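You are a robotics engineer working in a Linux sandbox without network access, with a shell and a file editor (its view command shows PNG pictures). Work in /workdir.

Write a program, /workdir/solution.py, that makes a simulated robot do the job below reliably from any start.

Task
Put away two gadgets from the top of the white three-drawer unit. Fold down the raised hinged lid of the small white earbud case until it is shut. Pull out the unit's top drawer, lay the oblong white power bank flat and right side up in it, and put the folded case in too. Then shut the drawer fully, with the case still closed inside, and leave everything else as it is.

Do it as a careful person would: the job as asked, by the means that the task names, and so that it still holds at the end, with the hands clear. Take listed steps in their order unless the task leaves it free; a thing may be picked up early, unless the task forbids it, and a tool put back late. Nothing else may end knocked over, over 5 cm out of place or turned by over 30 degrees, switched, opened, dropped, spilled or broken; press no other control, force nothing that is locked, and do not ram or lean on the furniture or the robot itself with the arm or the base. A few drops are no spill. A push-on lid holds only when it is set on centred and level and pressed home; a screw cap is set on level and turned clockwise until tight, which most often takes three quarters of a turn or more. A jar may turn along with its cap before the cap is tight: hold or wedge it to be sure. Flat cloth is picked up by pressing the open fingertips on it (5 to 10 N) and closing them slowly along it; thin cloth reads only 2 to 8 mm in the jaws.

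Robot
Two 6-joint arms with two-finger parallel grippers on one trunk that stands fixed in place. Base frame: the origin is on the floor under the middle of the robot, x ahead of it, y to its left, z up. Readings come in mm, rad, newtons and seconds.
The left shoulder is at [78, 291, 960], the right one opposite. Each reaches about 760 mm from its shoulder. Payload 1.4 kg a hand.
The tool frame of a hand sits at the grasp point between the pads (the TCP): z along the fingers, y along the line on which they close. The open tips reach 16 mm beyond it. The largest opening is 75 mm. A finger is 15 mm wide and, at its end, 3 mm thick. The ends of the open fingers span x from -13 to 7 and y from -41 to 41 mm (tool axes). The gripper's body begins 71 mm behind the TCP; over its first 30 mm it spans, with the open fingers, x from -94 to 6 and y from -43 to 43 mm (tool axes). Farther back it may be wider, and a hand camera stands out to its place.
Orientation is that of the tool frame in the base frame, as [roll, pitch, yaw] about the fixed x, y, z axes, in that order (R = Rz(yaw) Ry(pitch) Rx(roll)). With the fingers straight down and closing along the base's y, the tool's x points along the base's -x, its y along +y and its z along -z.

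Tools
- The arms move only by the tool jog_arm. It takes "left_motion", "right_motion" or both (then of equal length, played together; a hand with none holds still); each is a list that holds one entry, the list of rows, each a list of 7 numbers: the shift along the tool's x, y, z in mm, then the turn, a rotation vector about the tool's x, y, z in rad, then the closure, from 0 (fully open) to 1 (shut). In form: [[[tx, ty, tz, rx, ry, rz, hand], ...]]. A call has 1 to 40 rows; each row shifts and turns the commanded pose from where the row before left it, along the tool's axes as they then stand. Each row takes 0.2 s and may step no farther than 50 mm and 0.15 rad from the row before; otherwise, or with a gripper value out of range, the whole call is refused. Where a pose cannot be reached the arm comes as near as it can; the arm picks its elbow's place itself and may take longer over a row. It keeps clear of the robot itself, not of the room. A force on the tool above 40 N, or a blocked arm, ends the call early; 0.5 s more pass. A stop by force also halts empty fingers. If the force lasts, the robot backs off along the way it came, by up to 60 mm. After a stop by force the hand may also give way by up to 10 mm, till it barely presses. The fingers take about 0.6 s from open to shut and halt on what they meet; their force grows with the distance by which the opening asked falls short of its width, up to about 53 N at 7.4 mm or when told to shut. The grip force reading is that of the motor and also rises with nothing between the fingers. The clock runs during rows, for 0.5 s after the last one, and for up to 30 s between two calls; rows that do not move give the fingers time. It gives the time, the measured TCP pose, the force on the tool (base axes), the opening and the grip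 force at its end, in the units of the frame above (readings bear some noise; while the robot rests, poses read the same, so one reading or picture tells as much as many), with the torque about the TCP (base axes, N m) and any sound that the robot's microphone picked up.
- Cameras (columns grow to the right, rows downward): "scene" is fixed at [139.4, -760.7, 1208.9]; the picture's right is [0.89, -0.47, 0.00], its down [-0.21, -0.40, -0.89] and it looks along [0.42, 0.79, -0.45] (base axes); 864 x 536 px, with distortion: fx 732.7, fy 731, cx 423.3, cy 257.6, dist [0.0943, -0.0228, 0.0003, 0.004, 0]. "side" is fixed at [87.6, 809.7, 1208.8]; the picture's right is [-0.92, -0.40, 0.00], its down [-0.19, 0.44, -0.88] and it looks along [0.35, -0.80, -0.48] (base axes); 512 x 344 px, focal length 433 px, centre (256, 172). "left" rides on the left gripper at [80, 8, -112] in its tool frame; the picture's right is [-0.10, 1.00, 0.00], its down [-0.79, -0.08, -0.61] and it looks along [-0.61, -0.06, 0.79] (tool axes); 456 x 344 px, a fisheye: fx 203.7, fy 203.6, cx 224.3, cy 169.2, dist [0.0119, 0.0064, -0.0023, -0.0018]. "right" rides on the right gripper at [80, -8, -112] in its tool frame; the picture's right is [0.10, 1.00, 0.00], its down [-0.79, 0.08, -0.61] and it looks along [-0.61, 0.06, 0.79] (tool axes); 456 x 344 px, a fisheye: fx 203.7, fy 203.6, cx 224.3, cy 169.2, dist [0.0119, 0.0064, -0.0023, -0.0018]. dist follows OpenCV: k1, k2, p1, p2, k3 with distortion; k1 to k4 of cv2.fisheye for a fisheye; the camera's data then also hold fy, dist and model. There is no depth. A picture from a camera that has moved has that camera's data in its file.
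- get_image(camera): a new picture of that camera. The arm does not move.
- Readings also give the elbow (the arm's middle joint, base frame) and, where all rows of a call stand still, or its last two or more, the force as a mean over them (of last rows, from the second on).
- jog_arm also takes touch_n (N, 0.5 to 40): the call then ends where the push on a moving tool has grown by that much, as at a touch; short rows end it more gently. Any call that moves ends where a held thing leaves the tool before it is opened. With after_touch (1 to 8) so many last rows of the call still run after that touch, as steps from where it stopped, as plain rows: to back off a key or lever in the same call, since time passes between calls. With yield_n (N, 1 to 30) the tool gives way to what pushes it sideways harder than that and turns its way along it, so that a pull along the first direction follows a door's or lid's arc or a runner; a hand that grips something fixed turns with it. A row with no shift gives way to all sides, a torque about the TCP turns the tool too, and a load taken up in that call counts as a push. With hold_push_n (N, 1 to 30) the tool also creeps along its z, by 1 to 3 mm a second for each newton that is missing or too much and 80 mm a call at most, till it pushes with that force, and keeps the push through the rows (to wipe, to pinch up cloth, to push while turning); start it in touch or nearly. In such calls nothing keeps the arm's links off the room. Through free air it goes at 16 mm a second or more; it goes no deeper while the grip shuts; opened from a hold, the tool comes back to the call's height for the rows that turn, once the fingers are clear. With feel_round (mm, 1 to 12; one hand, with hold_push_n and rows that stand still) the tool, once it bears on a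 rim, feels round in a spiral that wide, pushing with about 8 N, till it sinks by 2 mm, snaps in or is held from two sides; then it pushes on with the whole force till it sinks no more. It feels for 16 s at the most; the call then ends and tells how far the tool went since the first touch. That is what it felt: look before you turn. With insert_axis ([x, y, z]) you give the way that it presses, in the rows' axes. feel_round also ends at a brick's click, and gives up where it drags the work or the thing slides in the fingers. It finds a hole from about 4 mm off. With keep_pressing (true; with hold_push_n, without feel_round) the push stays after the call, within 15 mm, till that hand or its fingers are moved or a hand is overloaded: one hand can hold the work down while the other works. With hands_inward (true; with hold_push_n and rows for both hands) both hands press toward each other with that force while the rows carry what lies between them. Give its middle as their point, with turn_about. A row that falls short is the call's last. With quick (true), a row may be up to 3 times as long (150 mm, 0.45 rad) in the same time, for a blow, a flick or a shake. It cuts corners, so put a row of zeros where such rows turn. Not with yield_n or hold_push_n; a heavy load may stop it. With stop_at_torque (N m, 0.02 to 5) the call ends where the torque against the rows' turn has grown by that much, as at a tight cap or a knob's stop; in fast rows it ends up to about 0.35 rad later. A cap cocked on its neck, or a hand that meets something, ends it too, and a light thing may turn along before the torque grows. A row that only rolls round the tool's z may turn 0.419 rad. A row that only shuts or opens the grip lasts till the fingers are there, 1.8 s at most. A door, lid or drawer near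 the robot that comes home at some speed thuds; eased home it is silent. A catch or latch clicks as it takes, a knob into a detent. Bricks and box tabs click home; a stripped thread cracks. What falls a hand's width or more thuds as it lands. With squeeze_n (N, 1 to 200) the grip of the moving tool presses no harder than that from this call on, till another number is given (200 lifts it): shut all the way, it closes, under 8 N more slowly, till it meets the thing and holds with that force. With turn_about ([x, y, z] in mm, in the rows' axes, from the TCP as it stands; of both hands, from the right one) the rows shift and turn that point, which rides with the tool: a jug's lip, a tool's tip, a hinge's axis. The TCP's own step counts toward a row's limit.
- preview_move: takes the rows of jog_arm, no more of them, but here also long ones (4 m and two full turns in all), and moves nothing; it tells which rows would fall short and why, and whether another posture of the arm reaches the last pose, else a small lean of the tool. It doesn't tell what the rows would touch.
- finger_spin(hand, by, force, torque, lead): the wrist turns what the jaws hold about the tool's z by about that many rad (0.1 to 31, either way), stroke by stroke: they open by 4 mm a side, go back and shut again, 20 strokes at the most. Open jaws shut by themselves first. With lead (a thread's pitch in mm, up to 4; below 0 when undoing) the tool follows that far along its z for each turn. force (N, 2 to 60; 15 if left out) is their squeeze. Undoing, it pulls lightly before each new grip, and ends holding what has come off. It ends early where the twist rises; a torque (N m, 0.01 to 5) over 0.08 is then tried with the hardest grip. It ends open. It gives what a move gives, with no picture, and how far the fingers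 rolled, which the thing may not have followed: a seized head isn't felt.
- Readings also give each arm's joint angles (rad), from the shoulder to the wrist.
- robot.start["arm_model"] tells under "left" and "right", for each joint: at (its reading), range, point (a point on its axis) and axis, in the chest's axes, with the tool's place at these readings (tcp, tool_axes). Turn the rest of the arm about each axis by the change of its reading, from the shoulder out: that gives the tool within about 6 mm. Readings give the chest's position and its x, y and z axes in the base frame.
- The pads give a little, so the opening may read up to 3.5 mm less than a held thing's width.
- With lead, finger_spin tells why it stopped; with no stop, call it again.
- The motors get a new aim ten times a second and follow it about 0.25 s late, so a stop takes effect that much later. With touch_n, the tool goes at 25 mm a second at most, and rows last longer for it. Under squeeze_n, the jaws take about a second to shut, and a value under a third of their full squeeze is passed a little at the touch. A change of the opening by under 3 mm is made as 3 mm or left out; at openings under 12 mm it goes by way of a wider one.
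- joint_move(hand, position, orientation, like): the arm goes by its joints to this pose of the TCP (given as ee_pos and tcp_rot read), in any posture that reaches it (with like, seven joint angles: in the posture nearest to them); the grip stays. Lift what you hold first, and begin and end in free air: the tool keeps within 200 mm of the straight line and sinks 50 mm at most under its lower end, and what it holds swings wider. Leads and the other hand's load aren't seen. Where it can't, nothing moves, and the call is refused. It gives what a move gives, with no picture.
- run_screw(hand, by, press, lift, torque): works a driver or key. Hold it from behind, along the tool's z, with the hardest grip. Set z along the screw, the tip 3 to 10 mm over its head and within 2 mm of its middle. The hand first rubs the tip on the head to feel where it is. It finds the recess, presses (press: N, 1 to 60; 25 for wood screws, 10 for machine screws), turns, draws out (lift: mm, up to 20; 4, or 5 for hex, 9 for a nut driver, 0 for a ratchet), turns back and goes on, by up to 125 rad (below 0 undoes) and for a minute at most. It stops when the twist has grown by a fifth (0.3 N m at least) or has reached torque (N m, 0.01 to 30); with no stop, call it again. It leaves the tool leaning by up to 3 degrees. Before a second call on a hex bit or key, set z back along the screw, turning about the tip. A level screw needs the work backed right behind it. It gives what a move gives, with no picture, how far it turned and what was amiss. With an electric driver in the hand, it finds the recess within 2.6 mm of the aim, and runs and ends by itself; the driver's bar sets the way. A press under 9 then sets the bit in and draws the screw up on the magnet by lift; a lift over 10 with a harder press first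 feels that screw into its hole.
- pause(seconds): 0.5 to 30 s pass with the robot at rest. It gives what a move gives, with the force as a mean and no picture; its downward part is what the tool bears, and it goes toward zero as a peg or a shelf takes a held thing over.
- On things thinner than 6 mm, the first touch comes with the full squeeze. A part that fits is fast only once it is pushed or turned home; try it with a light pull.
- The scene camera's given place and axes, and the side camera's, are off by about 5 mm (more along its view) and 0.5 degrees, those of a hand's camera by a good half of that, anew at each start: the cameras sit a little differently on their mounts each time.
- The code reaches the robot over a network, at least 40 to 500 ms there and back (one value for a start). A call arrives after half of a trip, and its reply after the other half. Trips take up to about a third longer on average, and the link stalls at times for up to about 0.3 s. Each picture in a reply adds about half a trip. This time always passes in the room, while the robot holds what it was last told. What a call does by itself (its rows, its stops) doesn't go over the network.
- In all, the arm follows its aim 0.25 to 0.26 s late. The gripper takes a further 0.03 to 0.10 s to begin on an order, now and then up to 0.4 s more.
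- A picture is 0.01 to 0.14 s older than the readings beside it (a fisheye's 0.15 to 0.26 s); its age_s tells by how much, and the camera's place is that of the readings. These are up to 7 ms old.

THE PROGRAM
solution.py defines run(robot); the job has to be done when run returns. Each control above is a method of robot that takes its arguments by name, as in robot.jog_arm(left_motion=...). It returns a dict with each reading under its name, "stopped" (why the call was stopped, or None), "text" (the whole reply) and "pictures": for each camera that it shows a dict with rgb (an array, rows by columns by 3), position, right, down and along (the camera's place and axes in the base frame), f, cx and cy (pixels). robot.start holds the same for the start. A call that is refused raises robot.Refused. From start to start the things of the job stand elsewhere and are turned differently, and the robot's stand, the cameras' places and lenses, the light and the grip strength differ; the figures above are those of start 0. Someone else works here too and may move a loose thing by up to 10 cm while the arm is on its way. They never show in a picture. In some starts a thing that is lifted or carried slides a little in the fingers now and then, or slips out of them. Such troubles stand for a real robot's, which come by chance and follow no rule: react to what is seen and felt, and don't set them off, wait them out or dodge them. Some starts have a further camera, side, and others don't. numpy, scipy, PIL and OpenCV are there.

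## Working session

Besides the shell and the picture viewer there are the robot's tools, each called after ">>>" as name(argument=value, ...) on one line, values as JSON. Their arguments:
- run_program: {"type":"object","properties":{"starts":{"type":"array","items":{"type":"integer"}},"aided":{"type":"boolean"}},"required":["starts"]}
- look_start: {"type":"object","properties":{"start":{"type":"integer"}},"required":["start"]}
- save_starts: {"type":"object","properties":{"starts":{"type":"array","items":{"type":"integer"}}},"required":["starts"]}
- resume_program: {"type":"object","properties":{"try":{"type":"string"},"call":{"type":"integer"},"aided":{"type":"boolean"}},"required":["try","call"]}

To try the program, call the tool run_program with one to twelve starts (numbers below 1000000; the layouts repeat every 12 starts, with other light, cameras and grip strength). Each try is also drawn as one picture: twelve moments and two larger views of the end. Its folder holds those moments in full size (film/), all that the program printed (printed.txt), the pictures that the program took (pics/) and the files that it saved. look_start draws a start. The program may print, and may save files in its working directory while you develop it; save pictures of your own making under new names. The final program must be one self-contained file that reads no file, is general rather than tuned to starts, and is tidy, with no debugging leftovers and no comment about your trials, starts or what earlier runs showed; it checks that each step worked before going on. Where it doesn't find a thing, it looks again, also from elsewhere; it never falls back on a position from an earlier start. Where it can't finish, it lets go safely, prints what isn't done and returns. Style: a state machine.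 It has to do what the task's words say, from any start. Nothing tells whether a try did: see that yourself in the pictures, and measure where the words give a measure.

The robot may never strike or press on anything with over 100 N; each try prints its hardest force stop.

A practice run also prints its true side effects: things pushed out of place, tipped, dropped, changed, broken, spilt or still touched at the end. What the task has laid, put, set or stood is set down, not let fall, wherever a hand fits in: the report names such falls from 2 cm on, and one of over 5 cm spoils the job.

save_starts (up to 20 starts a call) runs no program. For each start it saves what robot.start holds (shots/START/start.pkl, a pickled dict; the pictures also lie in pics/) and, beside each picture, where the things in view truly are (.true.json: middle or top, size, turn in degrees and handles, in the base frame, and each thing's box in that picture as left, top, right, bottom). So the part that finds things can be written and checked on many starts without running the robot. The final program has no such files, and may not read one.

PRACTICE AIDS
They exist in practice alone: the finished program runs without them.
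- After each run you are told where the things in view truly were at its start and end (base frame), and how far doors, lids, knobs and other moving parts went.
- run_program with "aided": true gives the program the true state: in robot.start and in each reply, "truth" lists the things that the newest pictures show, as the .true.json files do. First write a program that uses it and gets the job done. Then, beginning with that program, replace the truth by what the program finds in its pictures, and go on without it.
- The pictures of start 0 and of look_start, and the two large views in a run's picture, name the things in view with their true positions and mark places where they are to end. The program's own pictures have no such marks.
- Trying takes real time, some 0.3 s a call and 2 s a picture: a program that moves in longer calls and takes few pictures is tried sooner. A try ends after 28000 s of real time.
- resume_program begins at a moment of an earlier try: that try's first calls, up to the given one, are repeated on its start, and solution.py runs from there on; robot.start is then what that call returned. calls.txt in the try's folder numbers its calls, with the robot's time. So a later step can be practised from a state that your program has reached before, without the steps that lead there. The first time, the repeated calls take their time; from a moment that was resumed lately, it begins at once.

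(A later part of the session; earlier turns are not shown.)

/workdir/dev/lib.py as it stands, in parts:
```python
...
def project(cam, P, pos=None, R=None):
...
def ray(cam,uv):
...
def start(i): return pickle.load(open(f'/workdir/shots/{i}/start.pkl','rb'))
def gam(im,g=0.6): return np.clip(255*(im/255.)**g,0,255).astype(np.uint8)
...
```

```bash
cd /workdir/dev; cat > kin.py <<'EOF'
import numpy as np
from scipy.spatial.transform import Rotation as Rot
def rotv(v): return Rot.from_rotvec(v).as_matrix()
class Kin:
    def __init__(s,start,hand):
        m=start['arm_model'][hand]; k=[0,1,3,4,5,6]
        C=np.array(start['chest axes'],float).T; c=np.array(start['chest position'],float)
        s.q0=np.array(m['at'])[k]; s.lim=np.array(m['range'])[k]
        s.pt=np.array(m['point'])[k]@C.T+c; s.ax=np.array(m['axis'])[k]@C.T
        s.ax/=np.linalg.norm(s.ax,axis=1,keepdims=True)
        s.p0=C@np.array(m['tcp'])+c; s.R0=Rot.from_matrix(C@np.array(m['tool_axes']).T).as_matrix()
    def fk(s,q):
        R=np.eye(3); t=np.zeros(3); pts=[]; axs=[]
        for i in range(6):
            pts.append(R@s.pt[i]+t); axs.append(R@s.ax[i])
            r=cv_rod(s.ax[i]*(q[i]-s.q0[i]))
            t=t+R@(s.pt[i]-r@s.pt[i]); R=R@r
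        return R@s.p0+t,R@s.R0,np.array(pts),np.array(axs)
    def ik(s,p,R,q=None,n=60):
        q=np.array(s.q0 if q is None else q,float)
        for _ in range(n):
            a,A,pts,axs=s.fk(q)
            e=np.r_[p-a,200*Rot.from_matrix(R@A.T).as_rotvec()]
            if np.linalg.norm(e)<0.05: break
            J=np.vstack([np.cross(axs,a-pts).T,200*axs.T])
            dq=np.linalg.solve(J.T@J+25*np.eye(6),J.T@e)
            dq*=min(1,0.4/np.abs(dq).max())
            q=np.clip(q+dq,s.lim[:,0],s.lim[:,1])
        return q,np.linalg.norm(e)
import cv2
def cv_rod(v): return cv2.Rodrigues(np.asarray(v,float))[0]
def tool(az_x,tilt,tilt_az):
    """vertical tool with its x toward azimuth az_x, then fingers leaned by tilt toward tilt_az (deg)"""
    a=np.radians(az_x); x=np.array([np.cos(a),np.sin(a),0]); z=np.array([0,0,-1.]); R=np.c_[x,np.cross(z,x),z]
    b=np.radians(tilt_az); d=np.array([np.cos(b),np.sin(b),0])
    return cv_rod(np.cross(z,d)*np.radians(tilt))@R
EOF
cat > t3.py <<'EOF'
from lib import *; from kin import *
np.set_printoptions(precision=2,suppress=True,linewidth=150)
s=start(0)
K={h:Kin(s,h) for h in('left','right')}
for h in K:
    k=K[h]; p,R,pts,axs=k.fk(k.q0); print(h,(pts-p)@R, (axs@R))
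for i in (1,5):
    t=start(i)
    for h in K:
        q=np.array(t[h+'_joint angles'])[[0,1,3,4,5,6]]; p,R,_,_=K[h].fk(q); print(p,t[h+'_ee_pos'])
def tryit(name,h,p,R):
    q,e=K[h].ik(np.array(p,float),R); print(name,h,q,round(e,1))
for t in(20,30,35,40,45,50):
    for h in K: tryit(f'case t{t}',h,[590,-40,712],tool(180,t,0))
for t in(30,35,40,45,50,55):
    for h in K: tryit(f'lid t{t}',h,[630,-40,762],tool(180,t,0))
for x in (491,400,263):
  for az in (90,270):
    for h in K: tryit(f'handle {x} az{az}',h,[x,33,590],tool(az,0,0))
for psi in (0,10,20):
  for al in (20,30,40):
    tryit(f'bank camleft psi{psi} al{al}','left',[600,80,715],tool(90+psi,al,270+psi))
    tryit(f'bank camright psi{psi} al{al}','left',[600,80,715],tool(270+psi,al,270+psi))
    tryit(f'bank R psi{psi} al{al}','right',[600,80,715],tool(270-psi,al,90-psi))
EOF
python3 t3.py
```

```text
left [[ 229.86  133.6    69.08]
 [ 212.28  125.18   27.91]
 [ 181.79  112.29 -234.04]
 [ -44.24    0.48 -240.3 ]
 [ -79.33  -17.44 -166.32]
 [ -43.98   -0.   -130.99]] [[-0.01 -0.01  1.  ]
 [-0.44  0.9   0.01]
 [-0.44  0.9   0.01]
 [-0.44  0.9   0.01]
 [-0.9  -0.44 -0.  ]
 [-0.   -0.   -1.  ]]
right [[ 200.72 -218.63   63.89]
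 [ 185.67 -204.91   23.15]
 [ 145.15 -166.73 -234.92]
 [ -43.71    0.39 -240.35]
 [ -73.61   26.24 -166.34]
 [ -43.97    0.06 -131.05]] [[-0.    0.01 -1.  ]
 [ 0.66  0.75  0.01]
 [ 0.66  0.75  0.01]
 [ 0.66  0.75  0.01]
 [ 0.75 -0.66  0.  ]
 [ 0.    0.    1.  ]]
[326.11 224.69 895.1 ] [325.8, 224.8, 895.7]
[ 365.28 -146.96  905.29] [365.2, -147.0, 905.3]
[ 292.8   159.2  1002.26] [292.8, 158.9, 1002.4]
[ 367.89 -144.51  876.  ] [367.5, -144.9, 875.8]
case t20 left [0.58 1.47 0.47 0.89 1.76 0.55] 56.5
case t20 right [0.47 1.44 0.53 0.85 1.73 0.44] 16.7
case t30 left [0.61 1.42 0.6  0.64 1.86 0.54] 21.7
case t30 right [0.49 1.33 0.79 0.55 1.81 0.43] 0.0
case t35 left [0.63 1.73 0.03 0.89 1.91 0.53] 9.2
case t35 right [0.5  1.25 1.   0.34 1.85 0.42] 0.0
case t40 left [0.64 1.47 0.58 0.51 1.96 0.52] 0.0
case t40 right [0.52 1.19 1.16 0.16 1.89 0.41] 0.0
case t45 left [0.65 1.37 0.82 0.28 2.02 0.5 ] 0.0
case t45 right [ 0.53  1.16  1.28 -0.01  1.94  0.39] 0.0
case t50 left [0.67 1.32 0.98 0.09 2.07 0.47] 0.0
case t50 right [ 0.54  1.14  1.39 -0.18  1.98  0.37] 0.0
lid t30 left [0.57 1.42 0.43 0.82 1.84 0.51] 56.4
lid t30 right [0.46 1.41 0.43 0.81 1.79 0.4 ] 17.8
lid t35 left [0.59 1.43 0.43 0.74 1.89 0.5 ] 40.3
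lid t35 right [0.47 1.44 0.41 0.74 1.83 0.4 ] 0.0
lid t40 left [0.6  1.42 0.49 0.62 1.94 0.48] 23.7
lid t40 right [0.48 1.27 0.79 0.44 1.87 0.38] 0.0
lid t45 left [0.61 1.68 0.03 0.79 1.99 0.46] 8.7
lid t45 right [0.49 1.19 1.   0.24 1.91 0.36] 0.0
lid t50 left [0.63 1.42 0.57 0.39 2.04 0.43] 0.0
lid t50 right [0.5  1.14 1.15 0.05 1.95 0.34] 0.0
lid t55 left [0.64 1.33 0.81 0.15 2.08 0.4 ] 0.0
lid t55 right [ 0.52  1.12  1.26 -0.13  1.99  0.31] 0.0
handle 491 az90 left [ 0.63  1.9   0.07  1.16  1.57 -0.95] 13.6
handle 491 az90 right [0.59 1.76 0.36 1.01 1.57 2.06] 20.7
handle 491 az270 left [0.48 1.49 0.96 0.69 1.57 2.05] 0.0
handle 491 az270 right [ 0.72  1.9   0.03  1.19  1.57 -0.85] 49.8
handle 400 az90 left [ 0.74  1.39  1.19  0.56  1.57 -0.83] 0.0
handle 400 az90 right [0.7  1.35 1.3  0.49 1.57 2.06] 43.7
handle 400 az270 left [0.58 1.25 1.56 0.33 1.57 2.06] 18.8
handle 400 az270 right [ 0.84  1.62  0.67  0.85  1.57 -0.73] 0.0
handle 263 az90 left [ 0.99  1.19  1.76  0.2   1.57 -0.58] 0.0
handle 263 az90 right [0.95 1.16 1.87 0.12 1.57 2.06] 94.0
handle 263 az270 left [ 0.83  1.1   2.1  -0.06  1.57  2.06] 69.0
handle 263 az270 right [ 1.08  1.3   1.43  0.41  1.57 -0.49] 0.0
bank camleft psi0 al20 left [ 0.36  1.67  0.03  1.3   1.25 -1.19] 31.5
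bank camright psi0 al20 left [0.22 1.51 0.47 1.07 1.23 1.81] 12.9
bank R psi0 al20 right [ 0.59  1.48  0.43  0.99  1.28 -0.94] 95.5
bank camleft psi0 al30 left [ 0.31  1.61  0.18  1.17  1.08 -1.21] 21.9
bank camright psi0 al30 left [0.18 1.61 0.36 1.07 1.06 1.78] 27.8
bank R psi0 al30 right [ 0.56  1.41  0.6   0.76  1.14 -0.93] 65.9
bank camleft psi0 al40 left [ 0.27  1.54  0.37  1.01  0.9  -1.23] 24.7
bank camright psi0 al40 left [0.15 1.61 0.45 0.95 0.88 1.77] 5.1
bank R psi0 al40 right [ 0.52  1.71  0.03  0.98  0.98 -0.92] 54.8
bank camleft psi10 al20 left [ 0.36  1.67  0.03  1.24  1.27 -1.  ] 25.5
bank camright psi10 al20 left [0.23 1.45 0.61 0.94 1.25 2.  ] 0.0
bank R psi10 al20 right [ 0.6   1.48  0.43  0.95  1.32 -0.77] 90.4
bank camleft psi10 al30 left [ 0.32  1.55  0.3   1.01  1.12 -1.01] 5.1
bank camright psi10 al30 left [0.19 1.4  0.8  0.74 1.09 1.99] 0.0
bank R psi10 al30 right [ 0.56  1.45  0.52  0.77  1.19 -0.75] 61.6
bank camleft psi10 al40 left [ 0.27  1.38  0.7   0.71  0.95 -1.01] 0.0
bank camright psi10 al40 left [0.16 1.4  0.9  0.57 0.92 1.99] 0.0
bank R psi10 al40 right [ 0.53  1.72  0.03  0.88  1.06 -0.73] 39.1
bank camleft psi20 al20 left [ 0.37  1.47  0.45  0.98  1.31 -0.82] 20.0
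bank camright psi20 al20 left [0.25 1.31 0.9  0.73 1.28 2.06] 27.9
bank R psi20 al20 right [ 0.6   1.48  0.43  0.91  1.37 -0.59] 86.3
bank camleft psi20 al30 left [ 0.33  1.42  0.58  0.79  1.17 -0.82] 0.0
bank camright psi20 al30 left [0.21 1.27 1.09 0.49 1.13 2.06] 27.8
bank R psi20 al30 right [ 0.57  1.48  0.47  0.74  1.26 -0.58] 54.5
bank camleft psi20 al40 left [ 0.29  1.27  0.95  0.46  1.03 -0.81] 0.0
bank camright psi20 al40 left [0.18 1.27 1.2  0.27 0.98 2.06] 32.5
bank R psi20 al40 right [ 0.54  1.72  0.03  0.8   1.16 -0.55] 26.2
```

```bash
cd /workdir/dev; cat > exbase.py <<'EOF'
import pickle, time
def pose_of(r,h): return np.array(r[h+'_ee_pos'],float), Rot.from_euler('xyz',r[h+'_tcp_rot']).as_matrix()
class X:
    def __init__(s,robot):
        s.r=robot; s.last=robot.start; s.log=[]; s.cmd={h:pose_of(s.last,h) for h in('left','right')}; s.grip={'left':0,'right':0}
    def note(s,tag,r,h):
        s.last=r; p,R=pose_of(r,h); cp,cR=s.cmd[h]
        print(tag,h,'t',r['t'],'p',p,'err',np.round(p-cp,1),'rot',np.round(np.degrees(Rot.from_matrix(R@cR.T).as_rotvec()),1),'F',r[h+'_force'],'op',r[h+'_opening'],r[h+'_gripper_force'],'stop',r['stopped'],'pics',list(r.get('pictures',{})))
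        s.log.append((tag,h,r,s.cmd[h]))
    def rows(s,h,p,R,step=30,rstep=0.1,grip=None):
        p0,R0=s.cmd[h]; p=np.array(p,float); rv=Rot.from_matrix(R0.T@R).as_rotvec()
        n=int(max(1,np.ceil(np.linalg.norm(p-p0)/step),np.ceil(np.linalg.norm(rv)/rstep)))
        if grip is not None: s.grip[h]=grip
        out=[]
        for i in range(n):
            Ri=R0@rotv(rv*i/n); out.append([float(v) for v in (*(Ri.T@(p-p0)/n),*(rv/n),s.grip[h])])
        s.cmd[h]=(p,R); return out
    def go(s,h,p,R,tag='go',step=30,rstep=0.1,grip=None,**kw):
        rows=s.rows(h,p,R,step,rstep,grip)
        r=s.r.jog_arm(**{h+'_motion':[rows]},**kw); s.note(tag,r,h); return r
    def pic(s,c,tag):
        r=s.r.get_image(camera=c); s.log.append((tag,c,r,None)); return r
    def save(s):
        pickle.dump((s.r.start,s.log),open('log.pkl','wb'))
EOF
cat > ex1.py <<'EOF'
def run(robot):
    x=X(robot)
    L='left'
    r=x.go(L,*x.cmd[L],'zero'); print(r['text']); print(r.keys())
    x.go(L,*x.cmd[L],'zero')
    x.go(L,[400,120,880],tool(170,10,-10),'a')
    x.go(L,*x.cmd[L],'zero')
    x.go(L,*x.cmd[L],'zero')
    r=x.pic('left','a'); print(r['text'],r.keys())
    x.go(L,[500,80,830],tool(170,20,-10),'b'); x.pic('left','b')
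    x.go(L,[560,40,810],tool(170,35,-10),'c'); x.pic('left','c'); x.pic('scene','c'); x.pic('side','c')
    x.go(L,[590,-40,810],tool(180,48,0),'d'); x.pic('left','d'); x.pic('scene','d'); x.pic('side','d')
    x.go(L,[590,80,800],tool(105,35,285),'e'); x.pic('left','e'); x.pic('scene','e'); x.pic('side','e')
    x.go(L,[450,80,780],tool(120,10,-20),'f'); x.pic('left','f')
    x.go(L,[440,40,690],tool(93,15,290),'g'); x.pic('left','g'); x.pic('scene','g'); x.pic('side','g')
    x.go(L,[420,40,700],tool(180,10,0),'h'); x.pic('left','h'); 
    x.go(L,*x.cmd[L],'shut',grip=1); x.go(L,*x.cmd[L],'shut',grip=1); x.pic('left','h2'); 
    x.save()
EOF
cat kin.py exbase.py ex1.py > ../solution.py
```

```text
(no output)
```

>>> run_program(starts=[0], aided=true)

```text
start 0: the program ran to its end; ended at 26 s after 31 calls; force stops 0; side effects: none; picture: runs/003_start0/film.png
truly, at the start (base frame, mm): earbud case lid middle [619.0, -40.0, 741.0], turned to 100.0 degrees (shut 0.0, open 100.0); white unit top drawer middle [625.0, 31.0, 531.0], slid to 12.0 (shut 0.0, open 240.0); white power bank middle [600.0, 80.0, 707.0], turned -90.0 degrees; white unit top drawer top [688.0, 35.0, 464.0], turned -86.0 degrees; earbud case middle [590.0, -40.0, 709.0], turned -90.0 degrees; microphone arm lower link middle [671.0, -210.0, 990.0], turned to -0.0 degrees (shut -10.0, open 25.0)
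truly, at the end (base frame, mm): earbud case lid middle [619.0, -40.0, 741.0], turned to 100.0 degrees (shut 0.0, open 100.0); white unit top drawer middle [625.0, 31.0, 531.0], slid to 12.0 (shut 0.0, open 240.0); white power bank middle [600.0, 80.0, 707.0], turned -90.0 degrees; white unit top drawer top [688.0, 35.0, 464.0], turned -86.0 degrees; earbud case middle [590.0, -40.0, 709.0], turned -90.0 degrees; headset cable middle [768.0, 83.0, 705.0]; white gaming headset middle [735.0, -98.0, 783.0], turned -90.0 degrees; microphone arm swivel middle [665.0, -209.0, 788.0], turned to 0.0 degrees (shut -50.0, open 35.0); microphone arm lower link middle [671.0, -210.0, 990.0], turned to -0.0 degrees (shut -10.0, open 25.0); white unit middle drawer middle [637.0, 32.0, 323.0], slid to 0.0 (shut 0.0, open 240.0)
truly, parts that move: earbud case lid turns from 0 (shut) to 100 (open) degrees: 100 at the start, 100 to 100 on the way, 100 at the end; white unit top drawer slides from 0 (shut) to 240 (open) mm: 12 at the start, 12 to 12 on the way, 12 at the end; microphone arm lower link turns from -10 (shut) to 25 (open) degrees: -0 at the start, -0 to -0 on the way, -0 at the end; microphone arm swivel turns from -50 (shut) to 35 (open) degrees: 0 at the start, 0 to 0 on the way, 0 at the end; audio interface dim key slides from 0 (shut) to 2 (open) mm: -0 at the start, -0 to -0 on the way, -0 at the end; audio interface low cut key slides from 0 (shut) to 2 (open) mm: -0 at the start, -0 to -0 on the way, -0 at the end; audio interface mute key slides from 0 (shut) to 2 (open) mm: -0 at the start, -0 to -0 on the way, -0 at the end; audio interface phantom key slides from 0 (shut) to 2 (open) mm: -0 at the start, -0 to -0 on the way, -0 at the end
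ing: 75.0
right_gripper_force: 0.2
right_joint angles: [0.723, 0.204, 0.0, 1.578, 1.353, 1.564, 0.724]
right_elbow: [114.9, -251.0, 1218.0]
left joints allow a turn about the tool's z of: [2.618, -1.571]
chest position: [0.1, 0.1, 959.9]
chest axes: [[1.0, 0.0, 0.0], [0.0, 1.0, 0.0], [0.0, 0.0, 1.0]]
heard: thud
dict_keys(['stopped', 'text', 't', 'left_ee_pos', 'left_tcp_rot', 'left_force', 'left_mean force', 'left_ft_torque', 'left_opening', 'left_gripper_force', 'left_joint angles', 'left_elbow', 'right_ee_pos', 'right_tcp_rot', 'right_force', 'right_mean force', 'right_ft_torque', 'right_opening', 'right_gripper_force', 'right_joint angles', 'right_elbow', "left joints allow a turn about the tool's z of", 'chest position', 'chest axes', 'heard', 'truth', 'pictures'])
zero left t 1.6 p [290.1 165.  984.5] err [0.1 0.2 0. ] rot [0. 0. 0.] F [-0.1, 0.3, 0.6] op 75.0 0.1 stop None pics []
a left t 3.5 p [398.  121.6 881.9] err [-2.   1.6  1.9] rot [-0.1  0.2  0.3] F [-4.3, 2.5, 1.6] op 75.0 0.0 stop None pics []
zero left t 4.3 p [398.2 121.6 882. ] err [-1.8  1.6  2. ] rot [-0.1  0.2  0.3] F [-3.6, 2.4, 0.5] op 75.0 0.0 stop None pics []
zero left t 5.1 p [398.2 121.5 882. ] err [-1.8  1.5  2. ] rot [-0.1  0.2  0.3] F [-3.2, 2.1, -0.7] op 75.0 0.2 stop None pics []
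taken dict_keys(['stopped', 'text', 'taken', 'truth', 'pictures'])
b left t 6.7 p [496.7  80.2 833.6] err [-3.3  0.2  3.6] rot [-0.2  0.6  0.2] F [-1.4, 0.1, 0.3] op 75.0 0.0 stop None pics []
c left t 8.2 p [558.4  42.  813.3] err [-1.6  2.   3.3] rot [-0.   0.4  0.2] F [-6.6, 4.7, -1.5] op 75.0 0.0 stop None pics []
d left t 10.0 p [588.2 -38.  812.1] err [-1.8  2.   2.1] rot [ 0.   0.2 -0.4] F [-11.0, 9.0, 1.2] op 75.0 0.0 stop None pics []
e left t 14.0 p [592.6  78.6 806.6] err [ 2.6 -1.4  6.6] rot [-0.1 -0.8  0.1] F [-4.6, 1.0, 0.6] op 75.0 0.1 stop None pics []
f left t 16.6 p [451.2  81.1 775.6] err [ 1.2  1.1 -4.4] rot [-0.1  0.4 -0.2] F [8.4, -5.1, -1.8] op 75.0 0.0 stop None pics []
g left t 18.6 p [444.3  40.3 696. ] err [4.3 0.3 6. ] rot [-0.2 -0.7  0.4] F [-1.0, 0.2, 0.1] op 75.0 0.1 stop None pics []
h left t 23.0 p [419.7  37.7 701.2] err [-0.3 -2.3  1.2] rot [-0.7 -0.4 -0.7] F [-1.0, 0.0, 0.5] op 75.0 0.0 stop None pics []
shut left t 24.6 p [420.8  39.  701.6] err [ 0.8 -1.   1.6] rot [-0.6 -0.4 -0.2] F [0.6, -0.6, 0.5] op 0.0 40.8 stop None pics []
shut left t 25.4 p [420.8  39.  701.5] err [ 0.8 -1.   1.5] rot [-0.6 -0.4 -0.2] F [0.7, -1.4, 1.2] op 0.0 41.3 stop None pics []
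```

```bash
cd /workdir; ls runs/003_start0 runs/003_start0/*/ | head -80; head -30 runs/003_start0/printed.txt; cat runs/003_start0/calls.txt | head
```

```text
runs/003_start0:
calls.txt
film
film.png
log.pkl
pics
printed.txt
solution.py

runs/003_start0/film/:
00_0s.png
01_5s.png
02_5s.png
03_9s.png
04_10s.png
05_10s.png
06_14s.png
07_14s.png
08_19s.png
09_25s.png
10_25s.png
11_26s.png

runs/003_start0/pics/:
000_left.json
000_left.png
000_right.json
000_right.png
000_scene.json
000_scene.png
000_side.json
000_side.png
007_left.json
007_left.png
009_left.json
009_left.png
011_left.json
011_left.png
012_scene.json
012_scene.png
013_side.json
013_side.png
015_left.json
015_left.png
016_scene.json
016_scene.png
017_side.json
017_side.png
019_left.json
019_left.png
020_scene.json
020_scene.png
021_side.json
021_side.png
023_left.json
023_left.png
025_left.json
025_left.png
026_scene.json
026_scene.png
027_side.json
027_side.png
029_left.json
029_left.png
033_left.json
033_left.png
zero left t 0.8 p [290.1 165.  984.5] err [0.1 0.2 0. ] rot [0. 0. 0.] F [-0.8, -0.1, 0.0] op 75.0 0.0 stop None pics []
t: 0.8
left_ee_pos: [290.1, 165.0, 984.5]
left_tcp_rot: [3.129, -0.009, 3.138]
left_force: [-0.8, -0.1, 0.0]
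left_mean force: [0.3, -0.25, 0.02]
left_ft_torque: [-0.04, -0.02, 0.03]
left_opening: 75.0
left_gripper_force: 0.0
left_joint angles: [0.463, 0.14, 0.0, 1.66, 1.356, 1.578, 0.459]
left_elbow: [111.0, 275.0, 1221.1]
right_ee_pos: [261.0, -82.2, 985.6]
right_tcp_rot: [3.131, 0.002, 3.14]
right_force: [1.0, -0.5, -0.6]
right_mean force: [-0.01, 0.13, -0.09]
right_ft_torque: [0.0, 0.01, -0.01]
right_opening: 75.0
right_gripper_force: 0.2
right_joint angles: [0.723, 0.204, 0.0, 1.578, 1.353, 1.564, 0.724]
right_elbow: [114.9, -251.0, 1218.0]
left joints allow a turn about the tool's z of: [2.618, -1.571]
chest position: [0.1, 0.1, 959.9]
chest axes: [[1.0, 0.0, 0.0], [0.0, 1.0, 0.0], [0.0, 0.0, 1.0]]
heard: thud
dict_keys(['stopped', 'text', 't', 'left_ee_pos', 'left_tcp_rot', 'left_force', 'left_mean force', 'left_ft_torque', 'left_opening', 'left_gripper_force', 'left_joint angles', 'left_elbow', 'right_ee_pos', 'right_tcp_rot', 'right_force', 'right_mean force', 'right_ft_torque', 'right_opening', 'right_gripper_force', 'right_joint angles', 'right_elbow', "left joints allow a turn about the tool's z of", 'chest position', 'chest axes', 'heard', 'truth', 'pictures'])
zero left t 1.6 p [290.1 165.  984.5] err [0.1 0.2 0. ] rot [0. 0. 0.] F [-0.1, 0.3, 0.6] op 75.0 0.1 stop None pics []
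a left t 3.5 p [398.  121.6 881.9] err [-2.   1.6  1.9] rot [-0.1  0.2  0.3] F [-4.3, 2.5, 1.6] op 75.0 0.0 stop None pics []
zero left t 4.3 p [398.2 121.6 882. ] err [-1.8  1.6  2. ] rot [-0.1  0.2  0.3] F [-3.6, 2.4, 0.5] op 75.0 0.0 stop None pics []
zero left t 5.1 p [398.2 121.5 882. ] err [-1.8  1.5  2. ] rot [-0.1  0.2  0.3] F [-3.2, 2.1, -0.7] op 75.0 0.2 stop None pics []
taken dict_keys(['stopped', 'text', 'taken', 'truth', 'pictures'])
1 0.8 s jog_arm
2 1.6 s jog_arm
3 3.5 s jog_arm
4 4.3 s jog_arm
5 5.1 s jog_arm
6 5.2 s get_image
7 6.7 s jog_arm
8 6.8 s get_image
9 8.2 s jog_arm
10 8.3 s get_image
```

View /workdir/runs/003_start0/film.png

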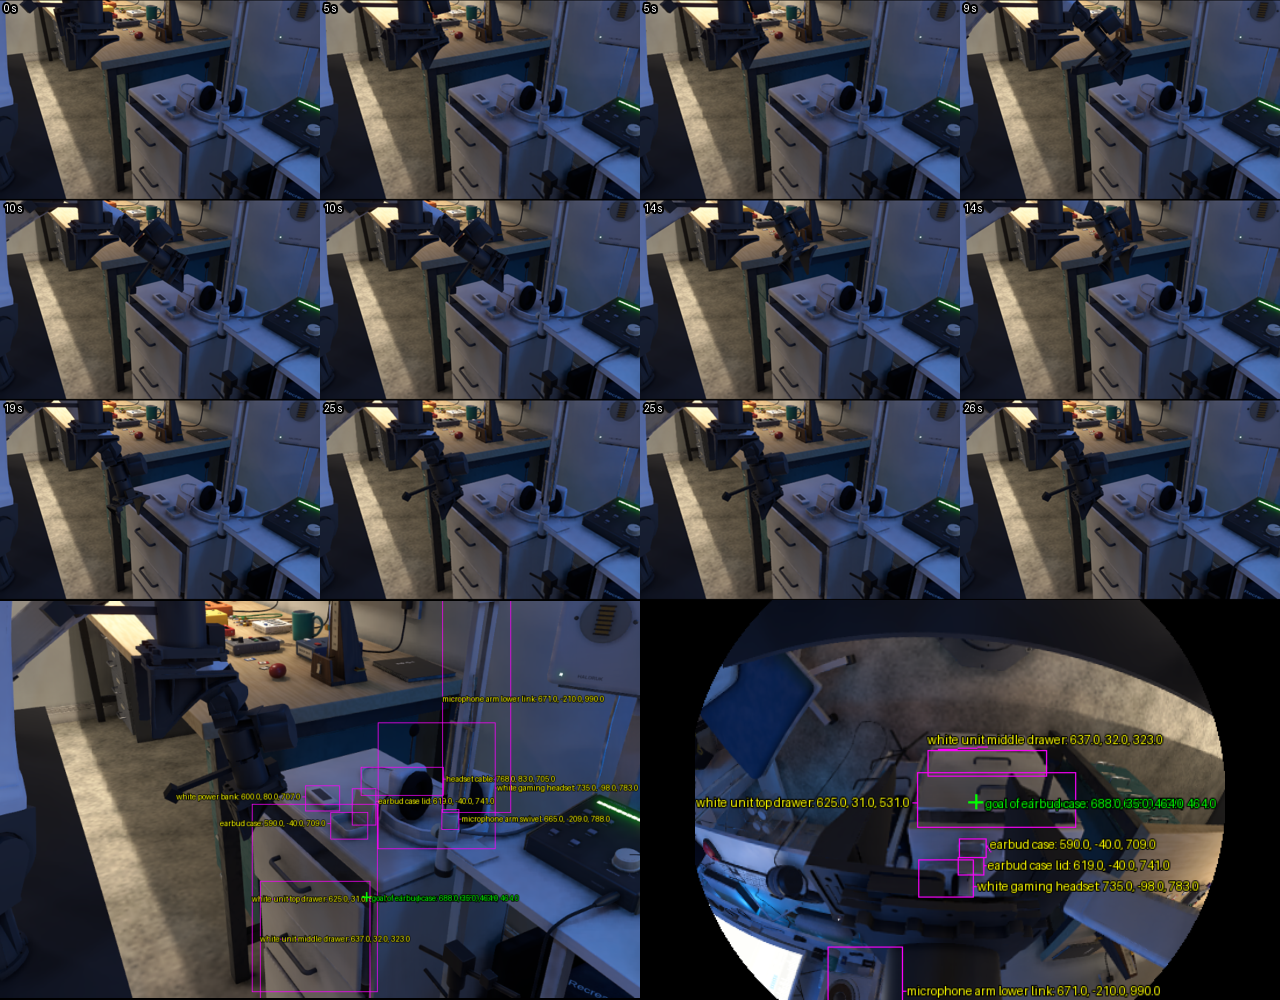

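```bash
cd /workdir; python3 - <<'EOF'
import sys; sys.path.insert(0,'/workdir/dev')
from lib import *
ims=[cv2.resize(gam(cv2.imread(f'runs/003_start0/pics/{n:03d}_left.png'))[::-1,::-1][40:,30:430],None,fx=1.6,fy=1.6,interpolation=cv2.INTER_CUBIC) for n in (9,11,15,19,25,33)]
cv2.imwrite('view/a.png',np.vstack([np.hstack(ims[:3]),np.hstack(ims[3:])]))
EOF
```

```text
(no output)
```

View /workdir/view/a.png

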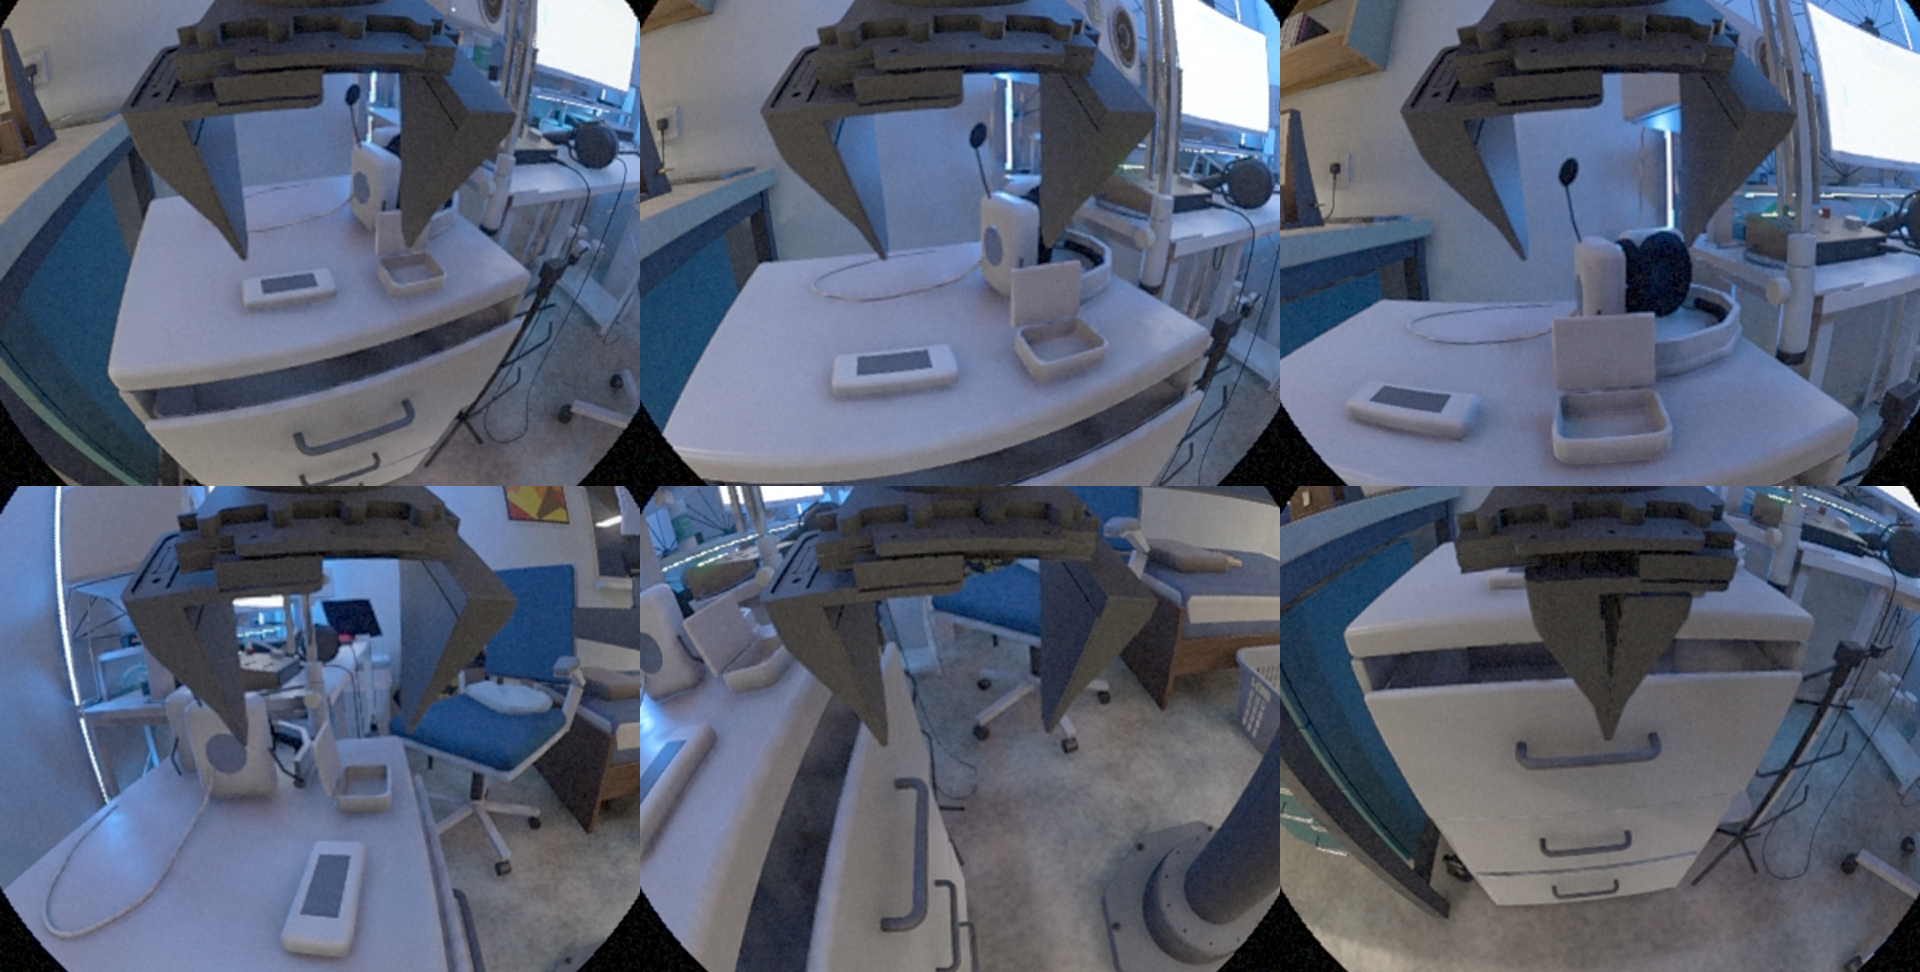

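```bash
cd /workdir; python3 - <<'EOF'
import sys; sys.path.insert(0,'/workdir/dev')
from lib import *
# rectified views on the plane z=700 from several fixed cameras
def rect(cam,z,x0=250,x1=950,y0=-300,y1=400,res=1.0):
    xs=np.arange(x1,x0,-res); ys=np.arange(y1,y0,-res)
    X,Y=np.meshgrid(xs,ys,indexing='ij'); P=np.stack([X,Y,np.full_like(X,z)],-1)
    uv=project(cam,P.reshape(-1,3)).reshape(*X.shape,2).astype(np.float32)
    im=gam(cv2.remap(cam['rgb'][...,::-1].copy(),uv[...,0],uv[...,1],cv2.INTER_CUBIC))
    for x in range(x0+50,x1,100): 
        cv2.putText(im,str(x),(0,int((x1-x)/res)),0,0.4,(0,255,255)); 
        for y in range(y0+100,y1,100): cv2.circle(im,(int((y1-y)/res),int((x1-x)/res)),2,(0,0,255),-1)
    for y in range(y0+100,y1,100): cv2.putText(im,str(y),(int((y1-y)/res),12),0,0.4,(0,255,255))
    return im
ims=[rect(start(i)['pictures'][c],700,res=1.1) for i,c in [(0,'scene'),(4,'scene'),(22,'scene')]]
cv2.imwrite('view/a.png',np.hstack(ims))
def tri(obs):
    A=np.zeros((3,3)); b=np.zeros(3); L=[]
    for i,c,uv in obs:
        cam=start(i)['pictures'][c]; d=ray(cam,uv)[0]; o=cam['position']-({1:[0,50,0],5:[-50,0,0]}.get(i%12,[0,0,0])*np.ones(3))
        M=np.eye(3)-np.outer(d,d); A+=M; b+=M@o; L.append((M,o))
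    p=np.linalg.solve(A,b); return p.round(0),[round(np.linalg.norm(M@(p-o))) for M,o in L]
print('table corner',tri([(0,'scene',(274,167)),(1,'scene',(1218-864,363)),(2,'scene',(349,864-536)),(4,'scene',(436,410)),(6,'scene',(275,908-536)),(8,'scene',(317,341))]))
print('platform front left',tri([(1,'scene',(1420-864,405)),(2,'scene',(450,930-536)),(3,'scene',(1346-864,984-536)),(4,'scene',(661,431)),(0,'scene',(62,143))]))
print('platform back left',tri([(1,'scene',(1639-864,458)),(2,'scene',(586,985-536)),(4,'scene',(862,428))]))
z0=lambda u,v:(320+u/2.6,190+v/2.6); z6=lambda u,v:(120+(u-936)/2.6,110+v/2.6)
print('top FL',tri([(0,'scene',z0(72,128)),(6,'scene',z6(1380,650))]))
print('top FR',tri([(0,'scene',z0(505,495)),(6,'scene',z6(1752,275))]))
print('top BL',tri([(0,'scene',z0(485,22)),(6,'scene',(110,832-536))]))
print('drawer TL',tri([(0,'scene',z0(52,220)),(6,'scene',z6(1450,720))]))
print('drawer TR',tri([(0,'scene',z0(436,580)),(6,'scene',z6(1777,355))]))
print('drawer BR',tri([(0,'scene',z0(425,850)),(6,'scene',z6(1775,560))]))
print('handle L',tri([(0,'scene',z0(118,422)),(6,'scene',z6(1625,672))]))
print('handle R',tri([(0,'scene',z0(218,528)),(6,'scene',z6(1712,558))]))
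print('handle Lroot',tri([(0,'scene',z0(150,406)),(6,'scene',z6(1588,664))]))
print('handle Rroot',tri([(0,'scene',z0(257,515)),(6,'scene',z6(1682,550))]))
print('handle2 Rroot',tri([(0,'scene',z0(277,802)),(6,'scene',z6(1673,783))]))
EOF
```

```text
table corner (array([449., 349., 794.]), [8, 3, 8, 9, 7, 1])
platform front left (array([164., 426., 859.]), [31, 13, 9, 15, 5])
platform back left (array([-78., 412., 857.]), [27, 10, 18])
top FL (array([525., 242., 697.]), [6, 6])
top FR (array([ 553., -193.,  691.]), [6, 6])
top BL (array([838., 255., 700.]), [8, 8])
drawer TL (array([501., 224., 646.]), [6, 6])
drawer TR (array([ 526., -179.,  643.]), [7, 7])
drawer BR (array([ 526., -175.,  471.]), [10, 10])
handle L (array([483.,  89., 582.]), [6, 6])
handle R (array([491., -27., 583.]), [6, 6])
handle Lroot (array([506.,  94., 583.]), [7, 7])
handle Rroot (array([513., -26., 583.]), [7, 7])
handle2 Rroot (array([524., -26., 374.]), [7, 7])
```

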